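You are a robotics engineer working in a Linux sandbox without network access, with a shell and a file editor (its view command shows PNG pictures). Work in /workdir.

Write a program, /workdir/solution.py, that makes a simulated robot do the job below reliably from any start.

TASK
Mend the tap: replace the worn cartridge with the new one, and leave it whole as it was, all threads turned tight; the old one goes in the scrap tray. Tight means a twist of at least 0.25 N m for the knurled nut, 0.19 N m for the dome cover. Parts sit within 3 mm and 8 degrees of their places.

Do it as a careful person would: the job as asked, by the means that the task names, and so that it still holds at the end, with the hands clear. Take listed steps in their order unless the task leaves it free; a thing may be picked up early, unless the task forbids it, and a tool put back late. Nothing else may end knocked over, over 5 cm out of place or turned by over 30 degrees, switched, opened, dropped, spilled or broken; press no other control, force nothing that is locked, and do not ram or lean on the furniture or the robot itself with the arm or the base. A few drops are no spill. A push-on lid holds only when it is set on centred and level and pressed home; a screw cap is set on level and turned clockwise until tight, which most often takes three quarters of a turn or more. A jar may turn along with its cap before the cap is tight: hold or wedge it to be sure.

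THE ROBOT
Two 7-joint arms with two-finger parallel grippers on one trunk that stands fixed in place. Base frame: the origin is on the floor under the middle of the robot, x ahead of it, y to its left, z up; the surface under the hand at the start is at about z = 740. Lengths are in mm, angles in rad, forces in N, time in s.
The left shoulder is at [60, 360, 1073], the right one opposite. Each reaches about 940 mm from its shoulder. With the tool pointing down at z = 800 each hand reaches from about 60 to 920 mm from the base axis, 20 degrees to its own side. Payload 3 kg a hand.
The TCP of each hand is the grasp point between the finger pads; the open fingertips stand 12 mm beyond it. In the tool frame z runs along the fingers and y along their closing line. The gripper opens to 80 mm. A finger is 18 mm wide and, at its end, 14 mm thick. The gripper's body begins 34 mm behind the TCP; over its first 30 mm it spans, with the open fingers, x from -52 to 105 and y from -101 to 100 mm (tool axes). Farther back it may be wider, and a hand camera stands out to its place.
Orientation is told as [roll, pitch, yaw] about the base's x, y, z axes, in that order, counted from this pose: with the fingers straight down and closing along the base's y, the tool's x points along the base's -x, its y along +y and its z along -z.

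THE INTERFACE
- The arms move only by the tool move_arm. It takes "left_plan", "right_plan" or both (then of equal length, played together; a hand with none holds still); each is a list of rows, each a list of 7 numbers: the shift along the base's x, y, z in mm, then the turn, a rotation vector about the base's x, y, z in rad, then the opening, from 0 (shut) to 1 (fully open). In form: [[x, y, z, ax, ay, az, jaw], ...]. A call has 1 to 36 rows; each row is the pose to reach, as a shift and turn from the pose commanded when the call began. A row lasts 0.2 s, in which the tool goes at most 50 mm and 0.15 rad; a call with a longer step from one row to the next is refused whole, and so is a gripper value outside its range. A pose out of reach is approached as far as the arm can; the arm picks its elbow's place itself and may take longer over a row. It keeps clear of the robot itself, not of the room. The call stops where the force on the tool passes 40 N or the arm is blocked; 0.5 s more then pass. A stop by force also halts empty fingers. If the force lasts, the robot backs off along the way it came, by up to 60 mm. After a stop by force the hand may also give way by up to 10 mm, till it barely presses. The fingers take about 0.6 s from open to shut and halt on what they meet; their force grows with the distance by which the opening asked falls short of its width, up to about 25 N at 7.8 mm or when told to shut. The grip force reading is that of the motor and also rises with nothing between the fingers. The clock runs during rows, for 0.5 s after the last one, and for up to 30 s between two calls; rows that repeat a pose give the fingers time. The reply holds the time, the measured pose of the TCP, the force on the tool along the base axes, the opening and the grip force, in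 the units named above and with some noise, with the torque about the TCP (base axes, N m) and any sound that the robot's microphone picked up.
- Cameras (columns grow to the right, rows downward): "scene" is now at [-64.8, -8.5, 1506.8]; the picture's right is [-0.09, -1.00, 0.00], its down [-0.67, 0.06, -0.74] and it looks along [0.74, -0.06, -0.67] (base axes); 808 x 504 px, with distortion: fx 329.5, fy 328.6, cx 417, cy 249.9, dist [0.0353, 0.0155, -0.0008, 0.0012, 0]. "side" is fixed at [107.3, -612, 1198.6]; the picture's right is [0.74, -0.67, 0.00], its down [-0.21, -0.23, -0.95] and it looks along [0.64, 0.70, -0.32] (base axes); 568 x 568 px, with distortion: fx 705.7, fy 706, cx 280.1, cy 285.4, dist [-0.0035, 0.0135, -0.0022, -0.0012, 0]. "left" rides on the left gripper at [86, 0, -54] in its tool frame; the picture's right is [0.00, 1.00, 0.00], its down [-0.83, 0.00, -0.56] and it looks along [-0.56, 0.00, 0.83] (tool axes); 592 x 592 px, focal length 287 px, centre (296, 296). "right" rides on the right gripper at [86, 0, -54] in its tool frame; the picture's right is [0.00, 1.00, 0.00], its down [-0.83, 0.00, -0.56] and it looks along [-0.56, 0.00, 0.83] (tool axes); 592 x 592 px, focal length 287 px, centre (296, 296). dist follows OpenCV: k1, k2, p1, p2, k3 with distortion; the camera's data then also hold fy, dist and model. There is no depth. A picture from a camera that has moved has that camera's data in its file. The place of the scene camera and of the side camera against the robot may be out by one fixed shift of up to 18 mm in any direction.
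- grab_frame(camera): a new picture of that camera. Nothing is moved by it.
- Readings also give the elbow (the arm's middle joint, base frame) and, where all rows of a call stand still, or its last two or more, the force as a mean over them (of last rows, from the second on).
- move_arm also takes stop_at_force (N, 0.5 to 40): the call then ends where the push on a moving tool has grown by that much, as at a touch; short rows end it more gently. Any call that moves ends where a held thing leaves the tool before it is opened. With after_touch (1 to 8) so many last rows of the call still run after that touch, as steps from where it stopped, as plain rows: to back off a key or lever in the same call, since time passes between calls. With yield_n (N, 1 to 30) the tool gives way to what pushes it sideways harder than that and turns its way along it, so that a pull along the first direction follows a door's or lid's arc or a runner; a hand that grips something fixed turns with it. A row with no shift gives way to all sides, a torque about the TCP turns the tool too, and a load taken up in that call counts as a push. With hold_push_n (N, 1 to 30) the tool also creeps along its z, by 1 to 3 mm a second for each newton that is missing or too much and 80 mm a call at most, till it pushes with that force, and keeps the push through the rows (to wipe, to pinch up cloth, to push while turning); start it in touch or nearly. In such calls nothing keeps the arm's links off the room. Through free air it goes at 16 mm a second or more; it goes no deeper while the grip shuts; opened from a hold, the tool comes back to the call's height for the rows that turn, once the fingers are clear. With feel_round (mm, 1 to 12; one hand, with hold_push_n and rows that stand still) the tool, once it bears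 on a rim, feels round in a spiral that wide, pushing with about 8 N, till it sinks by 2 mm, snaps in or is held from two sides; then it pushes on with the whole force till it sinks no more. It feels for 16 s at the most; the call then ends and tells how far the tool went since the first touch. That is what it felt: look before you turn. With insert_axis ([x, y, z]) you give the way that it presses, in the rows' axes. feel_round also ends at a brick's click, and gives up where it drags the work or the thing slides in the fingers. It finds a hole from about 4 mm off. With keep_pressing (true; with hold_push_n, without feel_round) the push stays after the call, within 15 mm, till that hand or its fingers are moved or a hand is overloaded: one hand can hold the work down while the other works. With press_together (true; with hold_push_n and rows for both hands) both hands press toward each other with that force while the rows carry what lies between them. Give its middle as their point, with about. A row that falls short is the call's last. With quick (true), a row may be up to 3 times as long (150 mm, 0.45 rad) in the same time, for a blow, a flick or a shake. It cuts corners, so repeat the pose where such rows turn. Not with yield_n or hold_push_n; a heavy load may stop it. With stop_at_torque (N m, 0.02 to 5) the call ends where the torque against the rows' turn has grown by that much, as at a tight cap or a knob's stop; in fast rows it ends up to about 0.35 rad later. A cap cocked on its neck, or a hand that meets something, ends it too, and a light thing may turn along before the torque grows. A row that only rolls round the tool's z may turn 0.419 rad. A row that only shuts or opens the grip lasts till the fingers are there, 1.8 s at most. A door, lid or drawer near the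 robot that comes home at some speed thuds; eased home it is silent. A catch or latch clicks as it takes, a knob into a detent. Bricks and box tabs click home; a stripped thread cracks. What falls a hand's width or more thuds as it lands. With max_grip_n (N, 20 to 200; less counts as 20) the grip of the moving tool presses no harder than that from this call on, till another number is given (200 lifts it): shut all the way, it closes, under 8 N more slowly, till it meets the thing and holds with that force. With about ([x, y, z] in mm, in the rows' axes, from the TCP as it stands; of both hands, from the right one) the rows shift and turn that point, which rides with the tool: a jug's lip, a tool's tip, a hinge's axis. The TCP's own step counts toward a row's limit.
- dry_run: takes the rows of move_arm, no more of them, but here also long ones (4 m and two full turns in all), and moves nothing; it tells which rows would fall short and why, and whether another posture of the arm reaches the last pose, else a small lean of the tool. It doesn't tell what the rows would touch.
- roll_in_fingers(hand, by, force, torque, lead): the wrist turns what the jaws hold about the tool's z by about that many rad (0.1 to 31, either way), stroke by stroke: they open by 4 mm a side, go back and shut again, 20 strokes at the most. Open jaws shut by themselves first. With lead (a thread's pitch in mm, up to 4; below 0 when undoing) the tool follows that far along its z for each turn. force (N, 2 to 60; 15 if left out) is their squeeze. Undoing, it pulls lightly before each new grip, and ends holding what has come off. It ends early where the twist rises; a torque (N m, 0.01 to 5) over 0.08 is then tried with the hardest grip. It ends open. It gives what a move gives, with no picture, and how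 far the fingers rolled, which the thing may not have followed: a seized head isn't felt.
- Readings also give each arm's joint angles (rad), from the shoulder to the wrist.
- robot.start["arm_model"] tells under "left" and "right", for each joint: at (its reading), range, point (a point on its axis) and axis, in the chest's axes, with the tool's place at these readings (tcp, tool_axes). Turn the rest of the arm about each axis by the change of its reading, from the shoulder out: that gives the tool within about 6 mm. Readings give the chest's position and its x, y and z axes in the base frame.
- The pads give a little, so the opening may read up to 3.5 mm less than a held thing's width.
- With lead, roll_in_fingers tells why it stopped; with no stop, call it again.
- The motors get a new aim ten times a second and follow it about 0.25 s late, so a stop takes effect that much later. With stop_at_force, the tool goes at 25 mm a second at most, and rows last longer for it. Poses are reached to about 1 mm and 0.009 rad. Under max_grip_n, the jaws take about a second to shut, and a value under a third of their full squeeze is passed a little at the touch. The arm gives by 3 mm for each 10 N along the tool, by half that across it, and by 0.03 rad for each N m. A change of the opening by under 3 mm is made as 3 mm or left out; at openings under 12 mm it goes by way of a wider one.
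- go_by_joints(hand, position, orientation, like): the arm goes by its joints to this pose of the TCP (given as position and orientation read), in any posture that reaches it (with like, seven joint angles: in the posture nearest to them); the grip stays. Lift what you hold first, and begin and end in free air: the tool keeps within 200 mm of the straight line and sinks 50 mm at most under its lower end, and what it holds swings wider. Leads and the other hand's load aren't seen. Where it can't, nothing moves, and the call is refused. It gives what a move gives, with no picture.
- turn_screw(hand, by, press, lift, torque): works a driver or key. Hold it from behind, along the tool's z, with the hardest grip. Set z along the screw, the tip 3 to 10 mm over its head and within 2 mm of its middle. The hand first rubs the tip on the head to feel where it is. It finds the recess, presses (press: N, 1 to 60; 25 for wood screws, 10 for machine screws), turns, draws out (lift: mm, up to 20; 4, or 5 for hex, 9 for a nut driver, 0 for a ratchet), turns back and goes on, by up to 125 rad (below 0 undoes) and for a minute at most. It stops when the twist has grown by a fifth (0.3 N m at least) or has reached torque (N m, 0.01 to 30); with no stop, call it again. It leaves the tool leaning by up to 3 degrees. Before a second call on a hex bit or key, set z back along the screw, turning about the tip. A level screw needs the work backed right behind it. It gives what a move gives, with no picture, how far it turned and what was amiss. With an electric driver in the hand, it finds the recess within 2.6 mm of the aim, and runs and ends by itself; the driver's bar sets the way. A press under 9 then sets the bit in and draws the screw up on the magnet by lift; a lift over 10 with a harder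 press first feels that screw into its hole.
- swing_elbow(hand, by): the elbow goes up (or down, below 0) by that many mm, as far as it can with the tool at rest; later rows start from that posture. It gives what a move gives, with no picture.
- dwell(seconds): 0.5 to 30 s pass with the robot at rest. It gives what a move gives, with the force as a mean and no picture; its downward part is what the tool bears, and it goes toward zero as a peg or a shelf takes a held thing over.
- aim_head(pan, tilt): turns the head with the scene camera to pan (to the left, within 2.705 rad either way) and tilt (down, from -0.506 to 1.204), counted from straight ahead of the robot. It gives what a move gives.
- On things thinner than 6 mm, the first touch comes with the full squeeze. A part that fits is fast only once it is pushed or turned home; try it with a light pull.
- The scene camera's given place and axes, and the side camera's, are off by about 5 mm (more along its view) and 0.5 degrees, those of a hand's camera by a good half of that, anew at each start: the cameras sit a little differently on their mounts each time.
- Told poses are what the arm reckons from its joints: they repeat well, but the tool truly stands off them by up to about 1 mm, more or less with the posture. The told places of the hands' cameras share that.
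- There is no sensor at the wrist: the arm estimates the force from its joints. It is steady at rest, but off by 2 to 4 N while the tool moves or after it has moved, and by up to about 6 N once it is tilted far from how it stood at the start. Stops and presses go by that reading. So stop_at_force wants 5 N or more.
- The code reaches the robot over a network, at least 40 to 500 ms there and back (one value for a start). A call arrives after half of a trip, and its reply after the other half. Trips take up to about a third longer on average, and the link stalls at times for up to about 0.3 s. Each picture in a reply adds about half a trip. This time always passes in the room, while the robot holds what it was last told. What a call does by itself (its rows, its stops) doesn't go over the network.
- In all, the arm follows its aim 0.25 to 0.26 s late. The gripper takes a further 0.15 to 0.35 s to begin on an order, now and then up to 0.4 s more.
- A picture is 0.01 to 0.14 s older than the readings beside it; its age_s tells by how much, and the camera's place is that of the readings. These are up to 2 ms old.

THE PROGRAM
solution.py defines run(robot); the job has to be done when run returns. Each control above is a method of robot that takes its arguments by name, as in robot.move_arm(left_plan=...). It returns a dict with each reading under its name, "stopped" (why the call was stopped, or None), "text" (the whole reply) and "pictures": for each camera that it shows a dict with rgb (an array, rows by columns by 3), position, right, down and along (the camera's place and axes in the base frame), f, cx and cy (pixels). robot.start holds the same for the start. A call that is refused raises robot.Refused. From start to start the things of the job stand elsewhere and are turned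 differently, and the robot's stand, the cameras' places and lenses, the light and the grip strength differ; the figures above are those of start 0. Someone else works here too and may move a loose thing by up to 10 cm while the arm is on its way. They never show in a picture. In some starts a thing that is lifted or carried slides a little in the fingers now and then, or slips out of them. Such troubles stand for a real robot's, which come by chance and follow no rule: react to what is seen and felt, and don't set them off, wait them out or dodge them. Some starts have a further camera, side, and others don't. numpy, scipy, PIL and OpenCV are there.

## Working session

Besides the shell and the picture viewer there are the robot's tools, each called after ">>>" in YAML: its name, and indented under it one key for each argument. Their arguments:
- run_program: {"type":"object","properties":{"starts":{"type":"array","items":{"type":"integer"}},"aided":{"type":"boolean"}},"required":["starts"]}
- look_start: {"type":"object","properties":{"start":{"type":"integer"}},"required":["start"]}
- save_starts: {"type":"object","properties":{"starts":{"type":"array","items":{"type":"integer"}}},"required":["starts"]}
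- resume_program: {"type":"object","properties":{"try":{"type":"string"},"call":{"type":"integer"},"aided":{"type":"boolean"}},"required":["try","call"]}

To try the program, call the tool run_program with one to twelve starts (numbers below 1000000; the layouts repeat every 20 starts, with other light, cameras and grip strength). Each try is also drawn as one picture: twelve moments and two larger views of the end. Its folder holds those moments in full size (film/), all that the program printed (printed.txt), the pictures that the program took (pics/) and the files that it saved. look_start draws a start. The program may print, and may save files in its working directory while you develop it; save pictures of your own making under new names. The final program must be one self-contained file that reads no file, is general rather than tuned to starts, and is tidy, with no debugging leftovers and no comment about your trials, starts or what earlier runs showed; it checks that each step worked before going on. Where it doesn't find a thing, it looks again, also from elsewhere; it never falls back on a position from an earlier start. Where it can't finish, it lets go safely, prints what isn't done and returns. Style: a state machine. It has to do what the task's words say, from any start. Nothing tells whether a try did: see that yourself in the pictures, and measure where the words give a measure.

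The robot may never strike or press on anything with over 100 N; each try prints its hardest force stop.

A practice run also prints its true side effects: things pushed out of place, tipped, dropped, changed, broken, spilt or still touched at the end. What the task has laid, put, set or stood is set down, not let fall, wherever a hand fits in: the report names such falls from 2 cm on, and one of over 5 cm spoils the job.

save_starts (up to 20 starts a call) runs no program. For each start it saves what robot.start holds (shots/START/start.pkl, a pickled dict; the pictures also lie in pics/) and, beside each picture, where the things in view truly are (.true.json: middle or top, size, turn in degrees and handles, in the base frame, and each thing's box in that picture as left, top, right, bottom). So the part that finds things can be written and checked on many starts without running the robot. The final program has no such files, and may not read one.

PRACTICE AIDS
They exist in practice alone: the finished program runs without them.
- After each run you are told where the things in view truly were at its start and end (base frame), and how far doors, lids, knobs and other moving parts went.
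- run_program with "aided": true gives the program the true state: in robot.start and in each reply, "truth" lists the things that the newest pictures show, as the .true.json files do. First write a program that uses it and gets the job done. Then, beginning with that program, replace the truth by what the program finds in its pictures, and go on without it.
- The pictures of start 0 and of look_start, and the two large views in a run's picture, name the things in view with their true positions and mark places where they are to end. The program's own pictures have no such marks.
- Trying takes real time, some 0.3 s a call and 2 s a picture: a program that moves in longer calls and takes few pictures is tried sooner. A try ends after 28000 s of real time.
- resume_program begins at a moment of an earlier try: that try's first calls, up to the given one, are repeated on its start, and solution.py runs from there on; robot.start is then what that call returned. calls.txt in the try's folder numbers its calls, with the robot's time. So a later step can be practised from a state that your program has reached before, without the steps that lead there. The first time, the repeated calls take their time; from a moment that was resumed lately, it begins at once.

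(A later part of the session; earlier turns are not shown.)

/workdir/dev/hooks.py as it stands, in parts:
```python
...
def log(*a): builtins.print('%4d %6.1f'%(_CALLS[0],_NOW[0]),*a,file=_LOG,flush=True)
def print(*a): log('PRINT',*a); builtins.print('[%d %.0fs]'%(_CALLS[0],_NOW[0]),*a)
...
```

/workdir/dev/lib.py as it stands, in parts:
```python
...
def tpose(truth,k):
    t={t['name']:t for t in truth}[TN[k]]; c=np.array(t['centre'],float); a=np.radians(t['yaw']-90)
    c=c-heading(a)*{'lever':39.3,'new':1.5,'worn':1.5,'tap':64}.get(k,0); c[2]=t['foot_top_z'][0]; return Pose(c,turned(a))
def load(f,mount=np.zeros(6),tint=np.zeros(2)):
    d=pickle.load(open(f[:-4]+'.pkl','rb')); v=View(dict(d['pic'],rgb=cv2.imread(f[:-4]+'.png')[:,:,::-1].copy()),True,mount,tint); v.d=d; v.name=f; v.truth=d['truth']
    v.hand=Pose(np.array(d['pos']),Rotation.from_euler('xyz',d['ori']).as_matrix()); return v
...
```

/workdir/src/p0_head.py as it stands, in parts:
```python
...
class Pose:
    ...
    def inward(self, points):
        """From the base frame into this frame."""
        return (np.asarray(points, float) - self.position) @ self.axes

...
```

```bash
cd /workdir; cat dev/hooks.py; cat dev/x5.py; cat build.py; cat dev/lib.py; cat dev/cases.py
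```

```text
# ===================== dev hooks (not part of the final program) =====================
import pickle, time, traceback, builtins
_LOG=open('log.txt','w'); _J=[None]; _CALLS=[0]; _T={}; _NOW=[0]; _NP=[0]
def log(*a): builtins.print('%4d %6.1f'%(_CALLS[0],_NOW[0]),*a,file=_LOG,flush=True)
def print(*a): log('PRINT',*a); builtins.print('[%d %.0fs]'%(_CALLS[0],_NOW[0]),*a)
np.set_printoptions(precision=1,suppress=True,linewidth=200)
_TN={'lever':'mixer lever','tap':'old mixer tap','tray':'scrap tray'}
def _tp(name):
    t=_T.get(_TN.get(name,name))
    if not t: return None
    c=np.array(t['centre'],float); a=np.radians(t['yaw']-90)
    c=c-heading(a)*{'lever':39.3,'new cartridge':1.5,'worn cartridge':1.5,'tap':64}.get(name,0); c[2]=t['foot_top_z'][0]; return c,a,t['tilt'],t['_t']
def _err(name,p):
    t=_tp(name)
    if p is None: return 'None (truth %s)'%(t and (t[0],t[2]),)
    s='%s yaw %.1f tilt %.1f'%(p.position,np.degrees(p.yaw),np.degrees(p.tilt))
    return s if t is None else s+' ERR %s %.1f truetilt %s%s'%(p.position-t[0],np.degrees(wrapped(p.yaw-t[1])),t[2],' stale' if t[3]<_NOW[0]-.01 else '')
class _Spy:
    def __init__(s,r): s.r=r; s.start=r.start; s.Refused=r.Refused
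    def __getattr__(s,n):
        f=getattr(s.r,n)
        def g(**k):
            _CALLS[0]+=1; r=f(**k); _NOW[0]=r.get('time_s',_NOW[0])
            if n=='grab_frame':
                for t in r.get('truth') or []:
                    o=_T.get(t['name']); j=_J[0]
                    if o and 'centre' in t and np.linalg.norm(np.subtract(o['centre'],t['centre']))>6 and not (j.part and t['name'].endswith(j.part.name)) and 'shorts' not in t['name']: log('TRUTH MOVED',t['name'],o['centre'],o.get('yaw'),'->',t['centre'],t.get('yaw'),t.get('tilt'))
                    _T[t['name']]=dict(t,_t=_NOW[0])
                j=_J[0]; cam=k['camera']; a=[a for a in j.arms if a.side==cam]
                pickle.dump({'truth':r.get('truth'),'cam':cam,'mount':a[0].mount if a else None,'tint':a[0].board_tint if a else None,'hand':(a[0].pose.position,a[0].pose.axes) if a else None,'part':j.part and j.part.name,'stack':[p.name for p in j.stack],'held':j.held and (j.held.position,j.held.axes),'tap':j.tap and (j.tap.position,j.tap.axes)},open('m%03d.pkl'%_CALLS[0],'wb'))
                log('   picture',cam)
            elif n=='dry_run':
                if 'every row is in reach' not in r['text']: log('   dry',r['text'][:230].replace('\n',' '))
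            else:
                h=k.get('hand') or ('left' if 'left_plan' in k else 'right'); rows=k.get(h+'_plan')
                extra=[l[:110] for l in r['text'].split('\n') if not l.startswith(('left_','right_','time_s','chest','head pan','stops so','left joints','right joints'))]
                log('  ',n[:4],h[0],len(rows or []),np.array(rows[-1][:3]) if rows else '','%.2f'%rows[-1][5] if rows else '',{a:b for a,b in k.items() if 'plan' not in a} or '','->',r[h+'_position'],r[h+'_orientation'],'F',r[h+'_force'],'Mz',r[h+'_moment'][2],'op',r[h+'_opening'],r[h+'_grasp_force'],extra or '',*(['J',np.array(r[h+'_joint angles'])] if JOINTS else []))
            return r
        return g
def _wrap(cls,name,after=None,before=None):
    f=getattr(cls,name)
    def g(s,*a,**k):
        if before: before(s,*a)
        r=f(s,*a,**k)
        if after: after(s,r,*a)
        return r
    setattr(cls,name,g)
def _snap(s,n):
    log('STATE',n,s.part and s.part.name,s.arm.side)
    d={k:v for k,v in vars(s).items() if k not in('robot','arms','arm','bad_stances')}
    def enc(v):
        if isinstance(v,Part): return ('P',v.name)
        if isinstance(v,Stance): return ('V',None)
        if isinstance(v,Pose): return ('O',v.position,v.axes)
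        if isinstance(v,(list,set)): return ('L' if isinstance(v,list) else 'S',[enc(x) for x in v])
        if isinstance(v,dict): return ('D',[(enc(a),enc(b)) for a,b in v.items()])
        return ('V',v)
    pickle.dump({'state':n,'job':enc(d),'arm':s.arms.index(s.arm),'arms':[enc({k:v for k,v in vars(a).items() if k not in('robot','reply')}) for a in s.arms],'replies':[{k:v for k,v in a.reply.items() if k!='pictures'} for a in s.arms]},open('s%03d.pkl'%_CALLS[0],'wb'))
for _s in State:
    if _s is not State.END: _wrap(Job,_s.name.lower(),before=lambda s,n=_s.name:_snap(s,n))
_wrap(Job,'look_at_tap',lambda s,r,*a:log('TAP',_err('tap',s.tap),np.round(match(r,tap_shape(s.stack),s.tap),2).tolist()))
_wrap(Job,'fit_camera',lambda s,r,*a:log('CAL',s.arm.side,s.arm.mount[:3],s.arm.mount[3:]*1000,'board %.1f'%s.board,_err('tap',s.tap),[round(match(v,tap_shape(s.stack),s.tap)[0],2) for v in a[0]]))
_wrap(Job,'locate',lambda s,r,p:log('LOCATE',p.name,_err(p.name,r)))
_wrap(Job,'locate_tray',lambda s,r:log('TRAY',_err('tray',s.tray)))
_wrap(Job,'free_spot',lambda s,r,*a:log('SPOT',r))
_wrap(Job,'look_at_held',lambda s,r:log('HELD',s.part.name,r,s.held.outward(s.part.grip*UP),'tilt %.1f'%np.degrees(s.held.tilt),'|',_err(s.part.name,s.arm.pose.times(s.held))))
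_wrap(Job,'best_stance',lambda s,r,*a:log('STANCE',r and (r.point,round(r.yaw,2),round(r.lean,2),round(r.cant,2))))
_fa=find_askew
def find_askew(views,part,*a):
    r=_fa(views,part,*a); q,c,p=find_askew.last; log('ASKEW %.2f %.2f'%(q,c),part.name,'tilt %.0f'%np.degrees(p.tilt),'mid',p.along(part.height/2).position,'| truth',*[v for k,v in _T.get(_TN.get(part.name,part.name),{}).items() if k in('centre','tilt')]); return r
_fr=find_resting; _fs=find_seated
def find_resting(view,part,*a):
    r=_fr(view,part,*a); log('LEADS',[(round(w),*m[:2].round().astype(int).tolist()) for w,m in r[:4]],'| truth',_T.get(_TN.get(part.name,part.name),{}).get('centre')); return r
def find_seated(views,part,*a):
    r=_fs(views,part,*a); log('SEATED',part.name,_err(part.name,r)); return r
_wrap(Arm,'untwist',lambda s,r:log('UNTWIST',s.side,s.reading('joint angles')),lambda s:log('TWISTED',s.side,s.reading('joint angles')))
_wrap(Job,'released_twist',lambda s,r:log('TWIST %.2f'%r))
_wrap(Job,'sink',lambda s,r,h:log('SINK',r,'foot',s.foot-at_height(s.tap.position,h)))
def run(robot):
    t0=time.process_time(); spy=_Spy(robot); first=State.FIND_TAP
    if RESUME:
        spy.start=dict(robot.start,**{k:v for k,v in RESUME['replies'][RESUME['arm']].items() if k not in robot.start}); spy.start.setdefault('arm_model',RESUME['model'])
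    job=_J[0]=Job(spy)
    if RESUME:
        def dec(v):
            t=v[0]
            if t=='P': return {p.name:p for p in (LEVER,DOME,NUT,WORN,NEW)}[v[1]]
            if t=='O': return Pose(v[1],v[2])
            if t in 'LS': return (list if t=='L' else set)(dec(x) for x in v[1])
            if t=='D': return {dec(a):dec(b) for a,b in v[1]}
            return v[1]
        job.measured=True; vars(job).update(dec(RESUME['job'])); job.arm=job.arms[RESUME['arm']]; first=State[RESUME['state']]; _CALLS[0]=RESUME['call']
        for a,d,r in zip(job.arms,RESUME['arms'],RESUME['replies']): vars(a).update(dec(d)); a.reply=r; vars(a).pop('spin',0)
    try:
        if EXPERIMENT: first=EXPERIMENT(job,first)
        if first: job.run(first)
    except Exception: print(traceback.format_exc()[-900:])
    log('END cpu %.0f'%(time.process_time()-t0))
RESUME=None; EXPERIMENT=None; JOINTS=False
# fault injection: drops at random moments of carries
def _exp(job,first):
    rng=np.random.default_rng(int(abs(sum(job.robot.start['left_position']))*1000+abs(sum(job.robot.start['right_position']))*7)+SEED)
    left=Counter({p:1 for p in (LEVER,DOME,NUT,WORN,NEW) if rng.random()<RATE}); busy=[False]
    mv=Arm.move
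    def move(arm,to=None,yaw=None,**o):
        if not busy[0] and job.held and arm is job.arm and to is not None and left[job.part]>0 and job.part not in job.stack and 'turn' not in o and np.linalg.norm(to-arm.aim.position)>20 and rng.random()<0.3:
            left[job.part]-=1; busy[0]=True
            try:
                sh=rng.uniform(.3,1); p=arm.aim.position+sh*(to-arm.aim.position)
                mv(arm,p,**{k:v for k,v in o.items() if k in('step','stop_at_force')})
                tilt=np.zeros(2)
                if p[2]>job.board+195 and rng.random()<.6:
                    tilt=rng.normal(0,.35,2).clip(-.45,.45); mv(arm,lean=tilt[0],cant=tilt[1])
                mv(arm,opening=arm.opening+10,rest=2); job.robot.dwell(seconds=1) if 0 else None
                mv(arm,lean=0.,cant=0.) if tilt.any() else None
                print('INJECT',job.part.name,'at',job.tap.inward(p),'tilt',np.round(tilt,2).tolist())
            finally: busy[0]=False
            raise Slip('injected')
        return mv(arm,to,yaw,**o)
    Arm.move=move
    return first
EXPERIMENT=_exp; SEED=1; RATE=0.6
import sys,glob,pickle,base64
# build.py [dev] [resume runs/X call] [exp file]
a=sys.argv[1:]
s='\n'.join(open(f).read().rstrip('\n')+'\n' for f in sorted(glob.glob('/workdir/src/p[0-9]*.py')))
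if a:
    s+=open('/workdir/dev/hooks.py').read()
    if 'resume' in a:
        i=a.index('resume'); d=pickle.load(open('%s/s%03d.pkl'%(a[i+1],int(a[i+2])),'rb')); d['call']=int(a[i+2]); d['model']=pickle.load(open('/workdir/shots/0/start.pkl','rb'))['arm_model']
        s+='import base64\nRESUME=pickle.loads(base64.b64decode(%r))\n'%base64.b64encode(pickle.dumps(d))
    if 'exp' in a: s+=open(a[a.index('exp')+1]).read()
compile(s,'solution.py','exec'); open('/workdir/solution.py','w').write(s); print(len(s.split('\n')),'lines')
import glob,pickle,time,json,sys
for _f in sorted(glob.glob('/workdir/src/p[0-9]*.py')): exec(compile(open(_f).read(),_f,'exec'),globals())
np.set_printoptions(precision=2,suppress=True,linewidth=170)
PARTS={'lever':LEVER,'dome':DOME,'nut':NUT,'worn':WORN,'new':NEW}
TN={'lever':'mixer lever','dome':'dome cover','nut':'knurled nut','worn':'worn cartridge','new':'new cartridge','tray':'scrap tray','tap':'old mixer tap'}
def tpose(truth,k):
    t={t['name']:t for t in truth}[TN[k]]; c=np.array(t['centre'],float); a=np.radians(t['yaw']-90)
    c=c-heading(a)*{'lever':39.3,'new':1.5,'worn':1.5,'tap':64}.get(k,0); c[2]=t['foot_top_z'][0]; return Pose(c,turned(a))
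def load(f,mount=np.zeros(6),tint=np.zeros(2)):
    d=pickle.load(open(f[:-4]+'.pkl','rb')); v=View(dict(d['pic'],rgb=cv2.imread(f[:-4]+'.png')[:,:,::-1].copy()),True,mount,tint); v.d=d; v.name=f; v.truth=d['truth']
    v.hand=Pose(np.array(d['pos']),Rotation.from_euler('xyz',d['ori']).as_matrix()); return v
def draw(v,shape,pose,h=150,sc=1.5,txt=''):
    im=cv2.resize(v.rgb,None,fx=sc,fy=sc,interpolation=cv2.INTER_CUBIC)
    E=shape.seen_from(pose.inward(v.camera.position)).edges; U=v.project(pose.outward(E[:,:3]))
    for u in U:
        if np.abs(u).max()<2000: cv2.circle(im,tuple(((u+.5)*sc-.5).round().astype(int)),1,(0,255,0),-1)
    c=np.clip((np.median(U,0)*sc).astype(int),0,int(500*sc)); im=cv2.copyMakeBorder(im,h,h,h,h,0)[c[1]:c[1]+2*h,c[0]:c[0]+2*h].copy()
    cv2.putText(im,txt,(3,12),0,0.4,(255,255,0),1); return im
def sheet(ims,cols,f='/workdir/v/m1.png'):
    ims=list(ims)
    while len(ims)%cols: ims.append(ims[0]*0)
    cv2.imwrite(f,np.vstack([np.hstack(ims[i:i+cols]) for i in range(0,len(ims),cols)])[:,:,::-1])
def diff(p,t): return np.r_[p.position-t.position,np.degrees(wrapped(p.yaw-t.yaw))]
import os
BYNAME={p.name:p for p in (LEVER,DOME,NUT,WORN,NEW)}
def shot(run,call):
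    """view of the picture taken at this call of a dev run"""
    run=run if '/' in run else '/workdir/runs/'+run
    m=pickle.load(open('%s/m%03d.pkl'%(run,call),'rb'))
    calls=sorted(int(os.path.basename(f)[1:-4]) for f in glob.glob(run+'/m[0-9]*.pkl'))
    files=sorted(f for f in glob.glob(run+'/pics/*.png') if not os.path.basename(f).startswith('000_'))
    files.sort(key=lambda f:int(os.path.basename(f).split('_')[0])); f=[files[calls.index(call)+len(files)-len(calls)]]
    pic=json.load(open(f[0][:-4]+'.json')); pic['rgb']=cv2.imread(f[0])[:,:,::-1].copy()
    v=View(pic,m['cam']!='scene',m['mount'] if m['mount'] is not None else np.zeros(6),m['tint'] if m['tint'] is not None else np.zeros(2))
    v.m=m; v.truth=m['truth']; v.file=f[0]; v.stack=[BYNAME[n] for n in m['stack']]; v.tap=m['tap'] and Pose(*m['tap']); v.hand=m['hand'] and Pose(*m['hand']); v.held=m['held'] and Pose(*m['held']); v.part=BYNAME.get(m['part'])
    return v
def calls_of(run): return sorted(int(os.path.basename(f)[1:-4]) for f in glob.glob('/workdir/runs/'+run+'/m[0-9]*.pkl'))
exec(open('/workdir/dev/lib.py').read())
import re
KEY={'lever':'lever','dome cover':'dome','knurled nut':'nut','worn cartridge':'worn','new cartridge':'new'}
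def truth_of(v,part): return {t['name']:t for t in v.truth or []}.get(TN[KEY[part.name]])
def known(v,part,memory):
    """other upright parts by truth"""
    out=[]
    for p in BYNAME.values():
        t=memory.get(TN[KEY[p.name]])
        if p is not part and p not in v.stack and t and t['tilt']<3 and t['foot_top_z'][0]<790: out.append((p,tpose([t],KEY[p.name])))
    return out
def collect():
    wide,pairs=[],[]
    for run in sorted(os.listdir('/workdir/runs')):
        if not os.path.exists('/workdir/runs/%s/log.txt'%run) or run<'019' or not calls_of(run): continue
        state=None; pics=[]; mem={}
        for l in open('/workdir/runs/%s/log.txt'%run):
            w=l.split()
            if len(w)<3 or not w[0].isdigit(): continue
            if w[2]=='STATE': state=w[3]
            if w[2]=='picture':
                c=int(w[0]); m=pickle.load(open('/workdir/runs/%s/m%03d.pkl'%(run,c),'rb'))
                for t in m['truth'] or []: mem[t['name']]=t
                pics.append(c)
                if state=='CHECK_PLACE' and m['part'] and m['cam']!='scene':
                    t={t['name']:t for t in m['truth'] or []}.get(TN[KEY[m['part']]])
                    if t and t['tilt']>8 and t['foot_top_z'][0]<800: wide.append((run,c,dict(mem)))
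            if w[2]=='ASKEW': pairs.append((run,pics[-2:],dict(mem)))
    return wide,pairs
if __name__=='__main__':
    wide,pairs=collect(); pickle.dump((wide,pairs),open('/tmp/cases.pkl','wb')); print(len(wide),len(pairs))
    print(Counter(r for r,_,_ in wide)); print(Counter(r for r,_,_ in pairs))
```

```bash
cd /workdir; for s in 6 8 2; do echo == $s; cat runs/027_start$s/printed.txt | head -20; grep -n -E "INJECT|LEADS|ASKEW|LOCATE|SEATED|STATE|PRINT|dry" runs/027_start$s/log.txt | awk '/INJECT dome/{f=1} f' | head -40 | cut -c1-260; done
```

```text
== 6
[332 470s] The knurled nut is tight at 0.60 N m.
[355 495s] INJECT dome cover at [-42.2  -8.7 200. ] tilt [0.0, 0.0]
[355 495s] SEAT: injected
[370 529s] PICK_UP: the dome cover is no longer where it was
[391 583s] PICK_UP: the dome cover is no longer where it was
[415 636s] FASTEN: the fingers did not close on the dome cover
[424 648s] FASTEN: the fingers did not close on the dome cover
[433 659s] FASTEN: the fingers did not close on the dome cover
[442 671s] FASTEN: the fingers did not close on the dome cover
[451 682s] FASTEN: the fingers did not close on the dome cover
[460 694s] FASTEN: the fingers did not close on the dome cover
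[462 698s] Not done: the dome cover is not fast in its place; the lever is not fast in its place.
411: 355  495.4 PRINT INJECT dome cover at [-42.2  -8.7 200. ] tilt [0.0, 0.0]
412: 355  495.4 PRINT SEAT: injected
413: 355  495.4 STATE RECOVER dome cover left
415: 356  496.2 STATE CHOOSE dome cover left
416: 356  496.2 STATE CHECK_PLACE dome cover left
421: 362  505.5 SEATED dome cover None (truth (array([695., 264., 738.]), 159))
422: 362  505.5 ASKEW 0.51 1.00 dome cover tilt 22 mid [593.9 242.1 875.4] | truth [695.0, 264.0, 760.0] 159
423: 362  505.5 LOCATE dome cover [596.3 237.9 863.8] yaw 119.7 tilt 22.4 ERR [-98.7 -26.1 125.8] 30.7 truetilt 159
424: 362  505.5 STATE PICK_UP dome cover left
433: 370  529.4 PRINT PICK_UP: the dome cover is no longer where it was
434: 370  529.4 STATE RECOVER dome cover left
436: 371  530.5 STATE CHOOSE dome cover left
437: 371  530.5 STATE CHECK_PLACE dome cover left
442: 377  538.2 SEATED dome cover None (truth (array([695., 264., 738.]), 159))
443: 377  538.2 ASKEW 0.53 1.00 dome cover tilt 4 mid [593.5 244.2 868.3] | truth [695.0, 264.0, 760.0] 159
448: 383  563.2 ASKEW 0.53 1.00 dome cover tilt 25 mid [594.4 240.7 875.4] | truth [695.0, 264.0, 760.0] 159
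449: 383  563.2 LOCATE dome cover [596.7 236.1 864.1] yaw 121.7 tilt 24.5 ERR [-98.3 -27.9 126.1] 32.7 truetilt 159
450: 383  563.2 STATE PICK_UP dome cover left
459: 391  583.0 PRINT PICK_UP: the dome cover is no longer where it was
460: 391  583.0 STATE RECOVER dome cover left
462: 392  584.1 STATE CHOOSE dome cover left
463: 392  584.1 STATE CHECK_PLACE dome cover left
468: 398  591.2 SEATED dome cover None (truth (array([695., 264., 738.]), 159))
469: 398  591.2 ASKEW 0.46 1.00 dome cover tilt 16 mid [593.3 243.2 869.6] | truth [695.0, 264.0, 760.0] 159
474: 404  615.2 ASKEW 0.53 1.00 dome cover tilt 3 mid [593.5 243.8 868.7] | truth [695.0, 264.0, 760.0] 159
477: 407  625.9 LOCATE dome cover [592.8 243.8 856.2] yaw -2.6 tilt 3.3 ERR [-102.2  -20.2  118.2] -91.6 truetilt 159
478: 407  625.9 STATE CHOOSE dome cover left
479: 407  625.9 STATE FASTEN dome cover left
488: 415  635.8 PRINT FASTEN: the fingers did not close on the dome cover
489: 415  635.8 STATE RECOVER dome cover left
491: 416  637.2 STATE CHOOSE dome cover left
492: 416  637.2 STATE FASTEN dome cover left
501: 424  647.5 PRINT FASTEN: the fingers did not close on the dome cover
502: 424  647.5 STATE RECOVER dome cover left
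504: 425  648.9 STATE CHOOSE dome cover left
505: 425  648.9 STATE FASTEN dome cover left
514: 433  659.0 PRINT FASTEN: the fingers did not close on the dome cover
515: 433  659.0 STATE RECOVER dome cover left
517: 434  660.5 STATE CHOOSE dome cover left
518: 434  660.5 STATE FASTEN dome cover left
== 8
[137 214s] INJECT dome cover at [  51.7 -207.4  200. ] tilt [0.13, -0.42]
[137 214s] PUT_DOWN: injected
[175 330s] PICK_UP: there is no room for the hand at the dome cover
[266 619s] PICK_UP: there is no room for the hand at the dome cover
[299 712s] PICK_UP: there is no room for the hand at the dome cover
[321 766s] PICK_UP: there is no room for the hand at the dome cover
[338 799s] PICK_UP: the dome cover is no longer where it was
[411 1032s] PICK_UP: there is no room for the hand at the dome cover
[412 1034s] Not done: the new cartridge is not fast in its place; the knurled nut is not fast in its place; the dome cover is not fast in its place; the lever is not fast in its place; the worn cartridge is not in the scrap tray.
149: 137  213.6 PRINT INJECT dome cover at [  51.7 -207.4  200. ] tilt [0.13, -0.42]
150: 137  213.6 PRINT PUT_DOWN: injected
151: 137  213.6 STATE RECOVER dome cover left
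152: 137  213.6 STATE CHOOSE dome cover left
153: 137  213.6 STATE CHECK_PLACE dome cover left
159: 143  222.5 ASKEW 0.22 1.00 dome cover tilt 83 mid [530.1 362.2 776.1] | truth [719.0, 189.0, 752.0] 180
162: 146  232.2 LEADS [(54, 720, 189), (49, 701, 220), (43, 528, 238), (37, 612, 227)] | truth [719.0, 189.0, 752.0]
165: 149  247.1 LEADS [(41, 700, 195), (34, 708, 135), (33, 513, 97), (30, 574, 215)] | truth [719.0, 189.0, 752.0]
166: 150  247.1    dry left hand would fall short: row 4, 5, 6 (row 4: joint 2, 7 at its end (1 is at the shoulder); short by 4.0 mm and 0.733 rad; another posture of the arm reaches the last pose)
167: 151  247.1    dry left hand would fall short: row 4, 5, 6 (row 4: joint 7 at its end (1 is at the shoulder); short by 2.0 mm and 0.419 rad; another posture of the arm reaches the last pose)
172: 157  270.0 ASKEW 0.44 1.00 dome cover tilt 104 mid [599.3 218.6 805.4] | truth [719.0, 189.0, 752.0] 180
177: 163  287.3 ASKEW 0.37 1.00 dome cover tilt 87 mid [527.9 233.8 824.2] | truth [719.0, 189.0, 752.0] 180
180: 166  297.6 LEADS [(91, 718, 191), (71, 599, 222), (48, 774, 109), (41, 765, 145)] | truth [719.0, 189.0, 752.0]
185: 172  318.8 ASKEW 0.48 1.00 dome cover tilt 94 mid [516.8 183.1 821.7] | truth [719.0, 189.0, 752.0] 180
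186: 172  318.8 LOCATE dome cover [504.4 183.7 822.7] yaw -151.0 tilt 94.4 ERR [-214.6   -5.3   82.7] 163.0 truetilt 180
187: 172  318.8 STATE PICK_UP dome cover left
192: 175  329.9 PRINT PICK_UP: there is no room for the hand at the dome cover
193: 175  329.9 STATE RECOVER dome cover left
194: 175  329.9 STATE CHOOSE dome cover left
195: 175  329.9 STATE CHECK_PLACE dome cover left
200: 181  339.8 ASKEW 0.46 1.00 dome cover tilt 96 mid [512.9 190.5 839. ] | truth [719.0, 189.0, 752.0] 180
203: 184  350.5 LEADS [(40, 506, 203), (38, 668, 104), (36, 612, 206), (32, 522, 120)] | truth [719.0, 189.0, 752.0]
208: 190  372.3 ASKEW 0.30 1.00 dome cover tilt 86 mid [515.6 206.3 815.5] | truth [719.0, 189.0, 752.0] 180
213: 196  385.2 ASKEW 0.31 1.00 dome cover tilt 84 mid [657.7 103.6 797.8] | truth [719.0, 189.0, 752.0] 180
216: 199  397.1 LEADS [(48, 524, 160), (41, 581, 218), (38, 700, 194), (37, 520, 217)] | truth [719.0, 189.0, 752.0]
221: 205  421.0 ASKEW 0.32 1.00 dome cover tilt 95 mid [526.7 179.7 812.4] | truth [719.0, 189.0, 752.0] 180
222: 206  421.0    dry left hand would fall short: row 4, 5, 6 (row 4: joint 2, 7 at its end (1 is at the shoulder); short by 2.0 mm and 1.134 rad; another posture of the arm reaches the last pose)
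223: 207  421.0    dry left hand would fall short: row 4, 5, 6 (row 4: joint 7 at its end (1 is at the shoulder); short by 2.0 mm and 0.82 rad; another posture of the arm reaches the last pose)
229: 214  442.1 ASKEW 0.35 1.00 dome cover tilt 84 mid [594.6 217.1 801.5] | truth [719.0, 189.0, 752.0] 180
232: 217  453.9 LEADS [(38, 464, 205), (33, 575, 75), (32, 521, 191), (23, 528, 118)] | truth [719.0, 189.0, 752.0]
237: 223  471.4 ASKEW 0.33 1.00 dome cover tilt 84 mid [511.3 107.  828.3] | truth [719.0, 189.0, 752.0] 180
242: 229  486.1 ASKEW 0.39 1.00 dome cover tilt 104 mid [590.   69.9 805.5] | truth [719.0, 189.0, 752.0] 180
245: 232  496.9 LEADS [(34, 523, 227), (34, 516, 167), (33, 529, 263), (20, 556, 263)] | truth [719.0, 189.0, 752.0]
251: 239  521.6 ASKEW 0.27 1.00 dome cover tilt 115 mid [525.4 209.8 818.2] | truth [719.0, 189.0, 752.0] 180
256: 245  540.7 ASKEW 0.40 1.00 dome cover tilt 105 mid [547.9 270.4 781.9] | truth [719.0, 189.0, 752.0] 180
259: 248  551.3 LEADS [(79, 719, 190), (69, 760, 137), (64, 599, 227), (38, 789, 428)] | truth [719.0, 189.0, 752.0]
264: 254  574.5 ASKEW 0.41 1.00 dome cover tilt 109 mid [628.1 217.8 798.6] | truth [719.0, 189.0, 752.0] 180
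267: 257  586.6 LEADS [(38, 549, 11), (34, 511, 117), (32, 529, 62), (29, 526, 23)] | truth [719.0, 189.0, 752.0]
272: 263  604.7 ASKEW 0.49 1.00 dome cover tilt 85 mid [551.7   4.5 790.6] | truth [719.0, 189.0, 752.0] 180
273: 263  604.7 LOCATE dome cover [539.2   4.  789.6] yaw 10.2 tilt 85.4 ERR [-179.8 -185.    49.6] -35.8 truetilt 180
== 2
[270 390s] INJECT new cartridge at [ 88.6  75.1 217.5] tilt [-0.45, -0.18]
[270 390s] SEAT: injected
[310 463s] PUT_DOWN: something is in the way under the new cartridge
[428 635s] The knurled nut is tight at 0.52 N m.
[448 658s] INJECT dome cover at [-59.6 -35.5 200. ] tilt [0.0, 0.0]
[448 658s] SEAT: injected
[491 772s] PICK_UP: the dome cover is no longer where it was
[647 1180s] CHECK_PLACE: the dome cover is not to be found
[711 1360s] PICK_UP: there is no room for the hand at the dome cover
[830 1740s] CHECK_PLACE: the dome cover is not to be found
[919 2034s] PICK_UP: the dome cover is no longer where it was
[959 2123s] PICK_UP: the dome cover is no longer where it was
[970 2144s] PICK_UP: there is no room for the hand at the dome cover
[979 2163s] PICK_UP: there is no room for the hand at the dome cover
[981 2168s] Not done: the dome cover is not fast in its place; the lever is not fast in its place.
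517: 448  658.3 PRINT INJECT dome cover at [-59.6 -35.5 200. ] tilt [0.0, 0.0]
518: 448  658.3 PRINT SEAT: injected
519: 448  658.3 STATE RECOVER dome cover left
521: 449  659.1 STATE CHOOSE dome cover left
522: 449  659.1 STATE CHECK_PLACE dome cover left
527: 455  668.0 SEATED dome cover None (truth (array([758., 179., 736.]), 136))
528: 455  668.0 ASKEW 0.51 1.00 dome cover tilt 5 mid [642.3 144.2 866.6] | truth [758.0, 179.0, 765.0] 136
529: 456  668.0    dry left hand would fall short: row 4, 5, 6 (row 4: joint 7 at its end (1 is at the shoulder); short by 2.0 mm and 0.401 rad; another posture of the arm reaches the last pose)
535: 463  694.0 ASKEW 0.27 1.00 dome cover tilt 108 mid [687.8 179.6 787.1] | truth [758.0, 179.0, 765.0] 136
538: 466  703.9 LEADS [(74, 759, 178), (43, 849, 57), (35, 525, 159), (33, 640, 230)] | truth [758.0, 179.0, 765.0]
541: 469  716.1 LEADS [(60, 593, 164), (39, 645, 230), (36, 760, 179), (34, 674, 229)] | truth [758.0, 179.0, 765.0]
546: 475  734.1 ASKEW 0.28 1.00 dome cover tilt 84 mid [585.4 176.1 797.9] | truth [758.0, 179.0, 765.0] 136
552: 482  753.5 ASKEW 0.51 1.00 dome cover tilt 86 mid [646.4 235.1 821.2] | truth [758.0, 179.0, 765.0] 136
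553: 482  753.5 LOCATE dome cover [646.2 247.6 820.3] yaw -86.6 tilt 85.8 ERR [-111.8   68.6   84.3] -174.6 truetilt 136
554: 482  753.5 STATE PICK_UP dome cover left
564: 491  772.5 PRINT PICK_UP: the dome cover is no longer where it was
565: 491  772.5 STATE RECOVER dome cover left
567: 492  774.1 STATE CHOOSE dome cover left
568: 492  774.1 STATE CHECK_PLACE dome cover left
569: 493  774.1    dry left hand would fall short: row 5, 6, 7, 8 (row 5: joint 7 at its end (1 is at the shoulder); short by 1.0 mm and 1.501 rad; another posture of the arm reaches the last pose)
570: 494  774.1    dry left hand would fall short: row 5, 6, 7, 8 (row 5: joint 7 at its end (1 is at the shoulder); short by 1.0 mm and 1.274 rad; another posture of the arm reaches the last pose)
571: 495  774.1    dry left hand would fall short: row 4, 5, 6, 7 (row 4: joint 7 at its end (1 is at the shoulder); short by 2.0 mm and 1.833 rad; another posture of the arm reaches the last pose)
572: 496  774.1    dry left hand would fall short: row 4, 5, 6, 7, 8 (row 4: joint 7 at its end (1 is at the shoulder); short by 1.0 mm and 1.71 rad; another posture of the arm reaches the last pose)
573: 497  774.1    dry left hand would fall short: row 5, 6, 7 (row 5: joint 7 at its end (1 is at the shoulder); short by 2.0 mm and 1.449 rad; another posture of the arm reaches the last pose)
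574: 498  774.1    dry left hand would fall short: row 5, 6, 7 (row 5: joint 7 at its end (1 is at the shoulder); short by 2.0 mm and 1.71 rad; another posture of the arm reaches the last pose)
581: 506  785.7 ASKEW 0.43 1.00 dome cover tilt 84 mid [640.3 221.9 807.4] | truth [758.0, 179.0, 765.0] 136
584: 509  795.4 LEADS [(76, 759, 178), (57, 781, 121), (43, 649, 176), (37, 784, 353)] | truth [758.0, 179.0, 765.0]
587: 512  809.2 LEADS [(68, 759, 178), (64, 648, 225), (59, 588, 162), (44, 783, 121)] | truth [758.0, 179.0, 765.0]
592: 518  828.3 ASKEW 0.34 1.00 dome cover tilt 63 mid [581.  170.6 814.3] | truth [758.0, 179.0, 765.0] 136
593: 519  828.3    dry left hand would fall short: row 4, 5, 6 (row 4: joint 2, 7 at its end (1 is at the shoulder); short by 2.0 mm and 1.082 rad; another posture of the arm reaches the last pose)
594: 520  828.3    dry left hand would fall short: row 4, 5, 6 (row 4: joint 2, 7 at its end (1 is at the shoulder); short by 1.0 mm and 0.768 rad; another posture of the arm reaches the last pose)
595: 521  828.3    dry left hand would fall short: row 4, 5, 6 (row 4: joint 7 at its end (1 is at the shoulder); short by 3.0 mm and 1.396 rad; another posture of the arm reaches the last pose)
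596: 522  828.3    dry left hand would fall short: row 4, 5, 6, 7 (row 4: joint 7 at its end (1 is at the shoulder); short by 3.0 mm and 1.309 rad; another posture of the arm reaches the last pose)
601: 528  846.4 ASKEW 0.45 1.00 dome cover tilt 105 mid [649.5 216.7 791.2] | truth [758.0, 179.0, 765.0] 136
604: 531  857.5 LEADS [(70, 758, 178), (40, 733, 126), (35, 715, 146), (33, 631, 221)] | truth [758.0, 179.0, 765.0]
609: 537  880.2 ASKEW 0.30 1.00 dome cover tilt 106 mid [657.3 166.4 805.9] | truth [758.0, 179.0, 765.0] 136
614: 543  894.9 ASKEW 0.34 1.00 dome cover tilt 95 mid [585.  116.3 811.7] | truth [758.0, 179.0, 765.0] 136
617: 546  906.2 LEADS [(44, 574, 234), (41, 361, 271), (38, 579, 261), (35, 563, 163)] | truth [758.0, 179.0, 765.0]
618: 547  906.2    dry left hand would fall short: row 4, 5, 6 (row 4: joint 7 at its end (1 is at the shoulder); short by 8.0 mm and 1.292 rad; another posture of the arm reaches the last pose)
619: 548  906.2    dry left hand would fall short: row 4, 5, 6 (row 4: joint 2, 7 at its end (1 is at the shoulder); short by 7.0 mm and 0.977 rad; another posture of the arm reaches the last pose)
```

```bash
cd /workdir; python - <<'E'
import json,glob,numpy as np
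for s in range(20):
    t=json.load(open(glob.glob('shots/%d/**/*scene*.true.json'%s,recursive=True)[0]))
    t=t if isinstance(t,list) else t.get('things',t)
    d={x['name']:x for x in t}
    if s==0: print([ (k,v) for k,v in d.items()])
    print(s,list(d))
E
```

```text
[('new cartridge', {'name': 'new cartridge', 'centre': [652.0, -59.0, 788.0], 'size': [35.0, 38.0, 72.0], 'yaw': 171.0, 'tilt': 0, 'foot_top_z': [752.0, 824.0], 'box': [407, 257, 419, 278]}), ('dome cover', {'name': 'dome cover', 'centre': [690.0, 95.0, 869.0], 'size': [55.0, 55.0, 25.0], 'yaw': -90.0, 'tilt': 0, 'foot_top_z': [856.0, 881.0], 'box': [350, 236, 369, 251]}), ('mixer lever', {'name': 'mixer lever', 'centre': [651.0, 95.0, 902.0], 'size': [44.0, 123.0, 34.0], 'yaw': -90.0, 'tilt': 0, 'foot_top_z': [885.0, 919.0], 'box': [351, 227, 367, 253]}), ('scrap', {'name': 'scrap', 'top': [670.0, -235.0, 756.0], 'size': [124.0, 104.0], 'yaw': -90.0}), ('scrap tray', {'name': 'scrap tray', 'centre': [670.0, -235.0, 766.0], 'size': [130.0, 110.0, 28.0], 'yaw': -90.0, 'tilt': 0, 'foot_top_z': [752.0, 780.0], 'box': [445, 248, 492, 280]}), ('grey work shorts', {'name': 'grey work shorts', 'centre': [899.0, -179.0, 773.0], 'corners': [[980.0, -303.0, 743.0], [954.0, -74.0, 741.0], [806.0, -105.0, 774.0], [861.0, -328.0, 742.0]], 'top_z': 855.0, 'own_corners': [[853.0, -169.0, 741.0], [862.0, -298.0, 741.0], [966.0, -298.0, 746.0], [992.0, -149.0, 742.0]], 'lies_open': 0.18, 'neck': [919.0, -255.0, 741.0], 'box': [409, 201, 481, 244]}), ('old mixer tap', {'name': 'old mixer tap', 'centre': [626.0, 95.0, 810.0], 'size': [200.0, 238.0, 116.0], 'yaw': -90.0, 'tilt': 0, 'foot_top_z': [752.0, 868.0], 'box': [327, 245, 396, 301]}), ('tap kit board', {'name': 'tap kit board', 'centre': [620.0, 95.0, 746.0], 'size':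 [880.0, 320.0, 12.0], 'yaw': -90.0, 'tilt': 0, 'foot_top_z': [740.0, 752.0], 'box': [186, 243, 522, 347]})]
0 ['new cartridge', 'dome cover', 'mixer lever', 'scrap', 'scrap tray', 'grey work shorts', 'old mixer tap', 'tap kit board']
1 ['new cartridge', 'dome cover', 'mixer lever', 'scrap', 'scrap tray', 'old mixer tap', 'grey work shorts']
2 ['new cartridge', 'dome cover', 'mixer lever', 'scrap', 'scrap tray', 'grey work shorts', 'old mixer tap', 'folded work shorts', 'tap kit board']
3 ['new cartridge', 'dome cover', 'mixer lever', 'scrap', 'scrap tray', 'old mixer tap', 'tap kit board', 'tap leaflet', 'grey work shorts', 'folded work shorts']
4 ['new cartridge', 'dome cover', 'mixer lever', 'scrap', 'old mixer tap', 'tap kit board', 'scrap tray', 'tap leaflet']
5 ['new cartridge', 'dome cover', 'mixer lever', 'scrap', 'old mixer tap', 'tap kit board', 'scrap tray']
6 ['new cartridge', 'dome cover', 'mixer lever', 'scrap', 'old mixer tap', 'scrap tray', 'tap kit board']
7 ['new cartridge', 'dome cover', 'mixer lever', 'scrap', 'old mixer tap', 'tap kit board', 'scrap tray', 'tap leaflet']
8 ['new cartridge', 'dome cover', 'mixer lever', 'scrap', 'scrap tray', 'grey work shorts', 'tap leaflet', 'old mixer tap']
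9 ['new cartridge', 'dome cover', 'mixer lever', 'scrap', 'scrap tray', 'old mixer tap', 'tap kit board', 'grey work shorts', 'folded work shorts']
10 ['new cartridge', 'dome cover', 'mixer lever', 'scrap', 'scrap tray', 'old mixer tap', 'tap kit board']
11 ['new cartridge', 'dome cover', 'mixer lever', 'scrap', 'scrap tray', 'old mixer tap', 'tap leaflet', 'tap kit board']
12 ['new cartridge', 'dome cover', 'mixer lever', 'scrap', 'scrap tray', 'old mixer tap', 'tap kit board', 'grey work shorts', 'folded work shorts']
13 ['new cartridge', 'dome cover', 'mixer lever', 'scrap', 'scrap tray', 'old mixer tap', 'grey work shorts', 'tap leaflet', 'tap kit board']
14 ['new cartridge', 'dome cover', 'mixer lever', 'worn cartridge', 'scrap', 'scrap tray', 'old mixer tap', 'tap kit board', 'folded work shorts', 'grey work shorts']
15 ['new cartridge', 'dome cover', 'mixer lever', 'scrap', 'old mixer tap', 'scrap tray', 'tap kit board', 'tap leaflet']
16 ['new cartridge', 'dome cover', 'mixer lever', 'scrap', 'grey work shorts', 'scrap tray', 'old mixer tap', 'tap leaflet']
17 ['new cartridge', 'dome cover', 'mixer lever', 'scrap', 'scrap tray', 'old mixer tap', 'tap kit board', 'grey work shorts']
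18 ['new cartridge', 'dome cover', 'mixer lever', 'worn cartridge', 'scrap', 'old mixer tap', 'tap kit board', 'tap leaflet', 'scrap tray']
19 ['new cartridge', 'dome cover', 'mixer lever', 'scrap', 'scrap tray', 'old mixer tap', 'tap kit board']
```

```bash
cd /workdir; python - <<'E'
exec(open('/workdir/dev/lib.py').read())
for s in range(20):
    d={}
    for f in glob.glob('shots/%d/**/*.true.json'%s,recursive=True):
        t=json.load(open(f)); t=t if isinstance(t,list) else t.get('things',t)
        d.update({x['name']:x for x in t})
    tap=tpose(list(d.values()),'tap')
    o=[]
    for n in d:
        if n in('tap leaflet',) : o.append((n,tap.inward(d[n]['centre']).round().tolist(),d[n].get('size'),d[n].get('foot_top_z'),d[n].get('tilt'),round(d[n]['yaw']-90-np.degrees(tap.yaw))%360))
        if 'shorts' in n: o.append((n[:6],tap.inward(d[n]['centre']).round().tolist(), d[n].get('top_z')))
    print(s,tap.position,round(np.degrees(tap.yaw)),o)
E
```

```text
0 [690.  95. 752.] -180 [('grey w', [-209.0, 274.0, 21.0], 855.0)]
1 [690.  45. 752.] -180 [('grey w', [-209.0, 274.0, 21.0], 855.0)]
2 [640. 145. 752.] -180 [('grey w', [-209.0, 274.0, 21.0], 855.0), ('folded', [38.0, 631.0, 12.0], None)]
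3 [640.  95. 752.] -180 [('tap leaflet', [-208.0, -153.0, 121.0], [420.0, 193.0, 265.0], [740.0, 1005.0], 0, 1), ('grey w', [-209.0, 274.0, 21.0], 855.0), ('folded', [38.0, 631.0, 12.0], None)]
4 [590.  95. 752.] -180 [('tap leaflet', [-210.0, -119.0, 121.0], [420.0, 193.0, 265.0], [740.0, 1005.0], 0, 0)]
5 [690.  95. 752.] -180 []
6 [590. 245. 752.] -180 []
7 [640. 195. 752.] -180 [('tap leaflet', [-241.0, -92.0, 121.0], [420.0, 193.0, 265.0], [740.0, 1005.0], 0, 357)]
8 [590. 145. 752.] -180 [('grey w', [-209.0, 274.0, 21.0], 855.0), ('tap leaflet', [-254.0, -98.0, 121.0], [420.0, 193.0, 265.0], [740.0, 1005.0], 0, 0)]
9 [690.  95. 752.] -180 [('grey w', [-209.0, 274.0, 21.0], 855.0), ('folded', [38.0, 631.0, 12.0], None)]
10 [640. 245. 752.] -180 []
11 [590. 195. 752.] -180 [('tap leaflet', [-262.0, -78.0, 121.0], [420.0, 193.0, 265.0], [740.0, 1005.0], 0, 2)]
12 [640. 195. 752.] -180 [('grey w', [-209.0, 274.0, 21.0], 855.0), ('folded', [38.0, 631.0, 12.0], None)]
13 [640.  45. 752.] -180 [('grey w', [-209.0, 274.0, 21.0], 855.0), ('tap leaflet', [-245.0, -109.0, 121.0], [420.0, 193.0, 265.0], [740.0, 1005.0], 0, 2)]
14 [690. 245. 752.] -180 [('folded', [56.0, 645.0, -4.0], None), ('grey w', [-209.0, 274.0, 21.0], 855.0)]
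15 [640.  45. 752.] -180 [('tap leaflet', [-255.0, -87.0, 121.0], [420.0, 193.0, 265.0], [740.0, 1005.0], 0, 9)]
16 [540.  95. 752.] -180 [('grey w', [-209.0, 274.0, 21.0], 855.0), ('tap leaflet', [-259.0, -76.0, 121.0], [420.0, 193.0, 265.0], [740.0, 1005.0], 0, 15)]
17 [690. 245. 752.] -180 [('grey w', [-209.0, 274.0, 21.0], 855.0)]
18 [690. 195. 752.] -180 [('tap leaflet', [-207.0, -116.0, 121.0], [420.0, 193.0, 265.0], [740.0, 1005.0], 0, 0)]
19 [690.  95. 752.] -180 []
```

View /workdir/start0/pics/000_side.png

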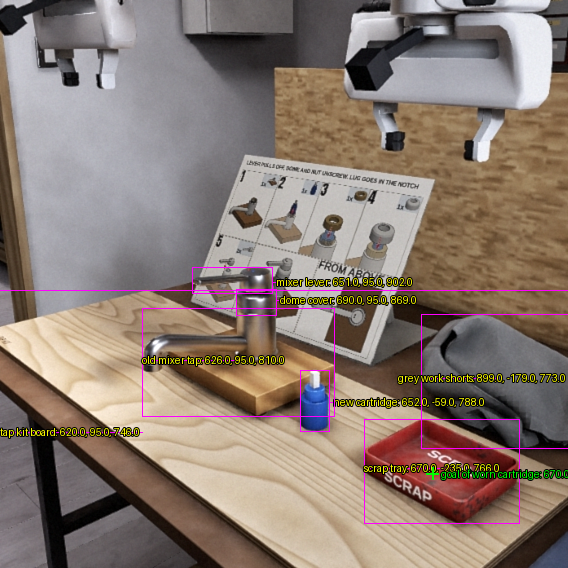

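```bash
cd /workdir; python - <<'E'
import re,glob,numpy as np,collections
R=collections.defaultdict(list)
for f in sorted(glob.glob('runs/02[5-9]_*/log.txt')):
    for l in open(f):
        m=re.search(r'(\d+) +[\d.]+ ASKEW ([\d.]+) ([\d.]+) (.*) tilt (\d+) mid \[(.*?)\] \| truth \[(.*?)\] (\d+)',l)
        if m:
            mid=np.array(m[6].split(),float); t=np.array(m[7].split(','),float); e=np.linalg.norm(mid-t)
            R[m[4]].append((float(m[2]),float(m[3]),round(e),int(m[5]),int(m[8]),f.split('/')[1],int(m[1])))
for k,v in R.items():
    lim=50 if k=='lever' else 14
    print(k,'TRUE',sorted(x[:5] +(x[5][-2:],) for x in v if x[2]<lim)); print('   FALSE',sorted([x for x in v if x[2]>=lim],reverse=True)[:10])
E
```

```text
lever TRUE [(0.64, 1.0, 39, 5, 0, '12'), (0.71, 1.0, 39, 6, 5, '14'), (0.72, 1.0, 38, 10, 0, '16'), (0.72, 1.0, 38, 174, 176, 't9'), (0.73, 1.0, 40, 1, 0, 't7'), (0.76, 1.0, 40, 1, 0, '17')]
   FALSE [(0.43, 1.0, 104, 96, 176, '027_start9', 88), (0.37, 1.0, 260, 87, 0, '027_start16', 524), (0.37, 1.0, 206, 155, 0, '027_start16', 503), (0.31, 1.0, 251, 98, 0, '027_start16', 518), (0.29, 1.0, 155, 104, 0, '027_start16', 509)]
knurled nut TRUE [(0.79, 1.0, 2, 178, 180, 't9'), (0.95, 1.0, 1, 0, 0, '12'), (0.96, 1.0, 1, 0, 0, 't7')]
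   FALSE []
worn cartridge TRUE [(0.41, 0.98, 7, 96, 90, '17'), (0.43, 1.0, 1, 89, 90, '17'), (0.46, 0.89, 1, 4, 9, '18'), (0.46, 0.97, 1, 90, 90, '17'), (0.46, 1.0, 2, 86, 90, '17'), (0.48, 0.86, 1, 2, 9, '18'), (0.48, 1.0, 2, 90, 90, '17'), (0.61, 0.85, 2, 0, 0, 't9'), (0.63, 0.89, 2, 0, 0, '12'), (0.72, 0.94, 2, 0, 0, 't7')]
   FALSE [(0.42, 0.75, 187, 92, 90, '027_start17', 441), (0.39, 1.0, 146, 87, 90, '027_start17', 347), (0.39, 0.5, 229, 88, 90, '027_start17', 788), (0.39, 0.46, 231, 86, 90, '027_start17', 980), (0.38, 0.92, 188, 82, 90, '027_start17', 767), (0.38, 0.92, 127, 97, 90, '027_start17', 643), (0.38, 0.59, 250, 15, 90, '027_start17', 245), (0.37, 1.0, 588, 107, 90, '027_start17', 974), (0.37, 1.0, 327, 24, 90, '027_start17', 1149), (0.37, 1.0, 189, 117, 90, '027_start17', 255)]
dome cover TRUE [(0.84, 1.0, 1, 2, 0, '14'), (0.87, 1.0, 2, 1, 0, '17'), (0.91, 1.0, 2, 2, 0, 't7')]
   FALSE [(0.58, 1.0, 321, 101, 136, '027_start2', 911), (0.56, 1.0, 171, 74, 136, '027_start2', 706), (0.53, 1.0, 155, 25, 159, '027_start6', 383), (0.53, 1.0, 150, 4, 159, '027_start6', 377), (0.53, 1.0, 150, 3, 159, '027_start6', 404), (0.52, 1.0, 467, 85, 136, '027_start2', 976), (0.51, 1.0, 470, 85, 136, '027_start2', 967), (0.51, 1.0, 158, 5, 136, '027_start2', 455), (0.51, 1.0, 155, 22, 159, '027_start6', 362), (0.51, 1.0, 137, 86, 136, '027_start2', 482)]
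new cartridge TRUE [(0.79, 0.62, 2, 89, 90, 't2')]
   FALSE [(0.25, 0.0, 75, 110, 90, '027_start2', 276)]
```

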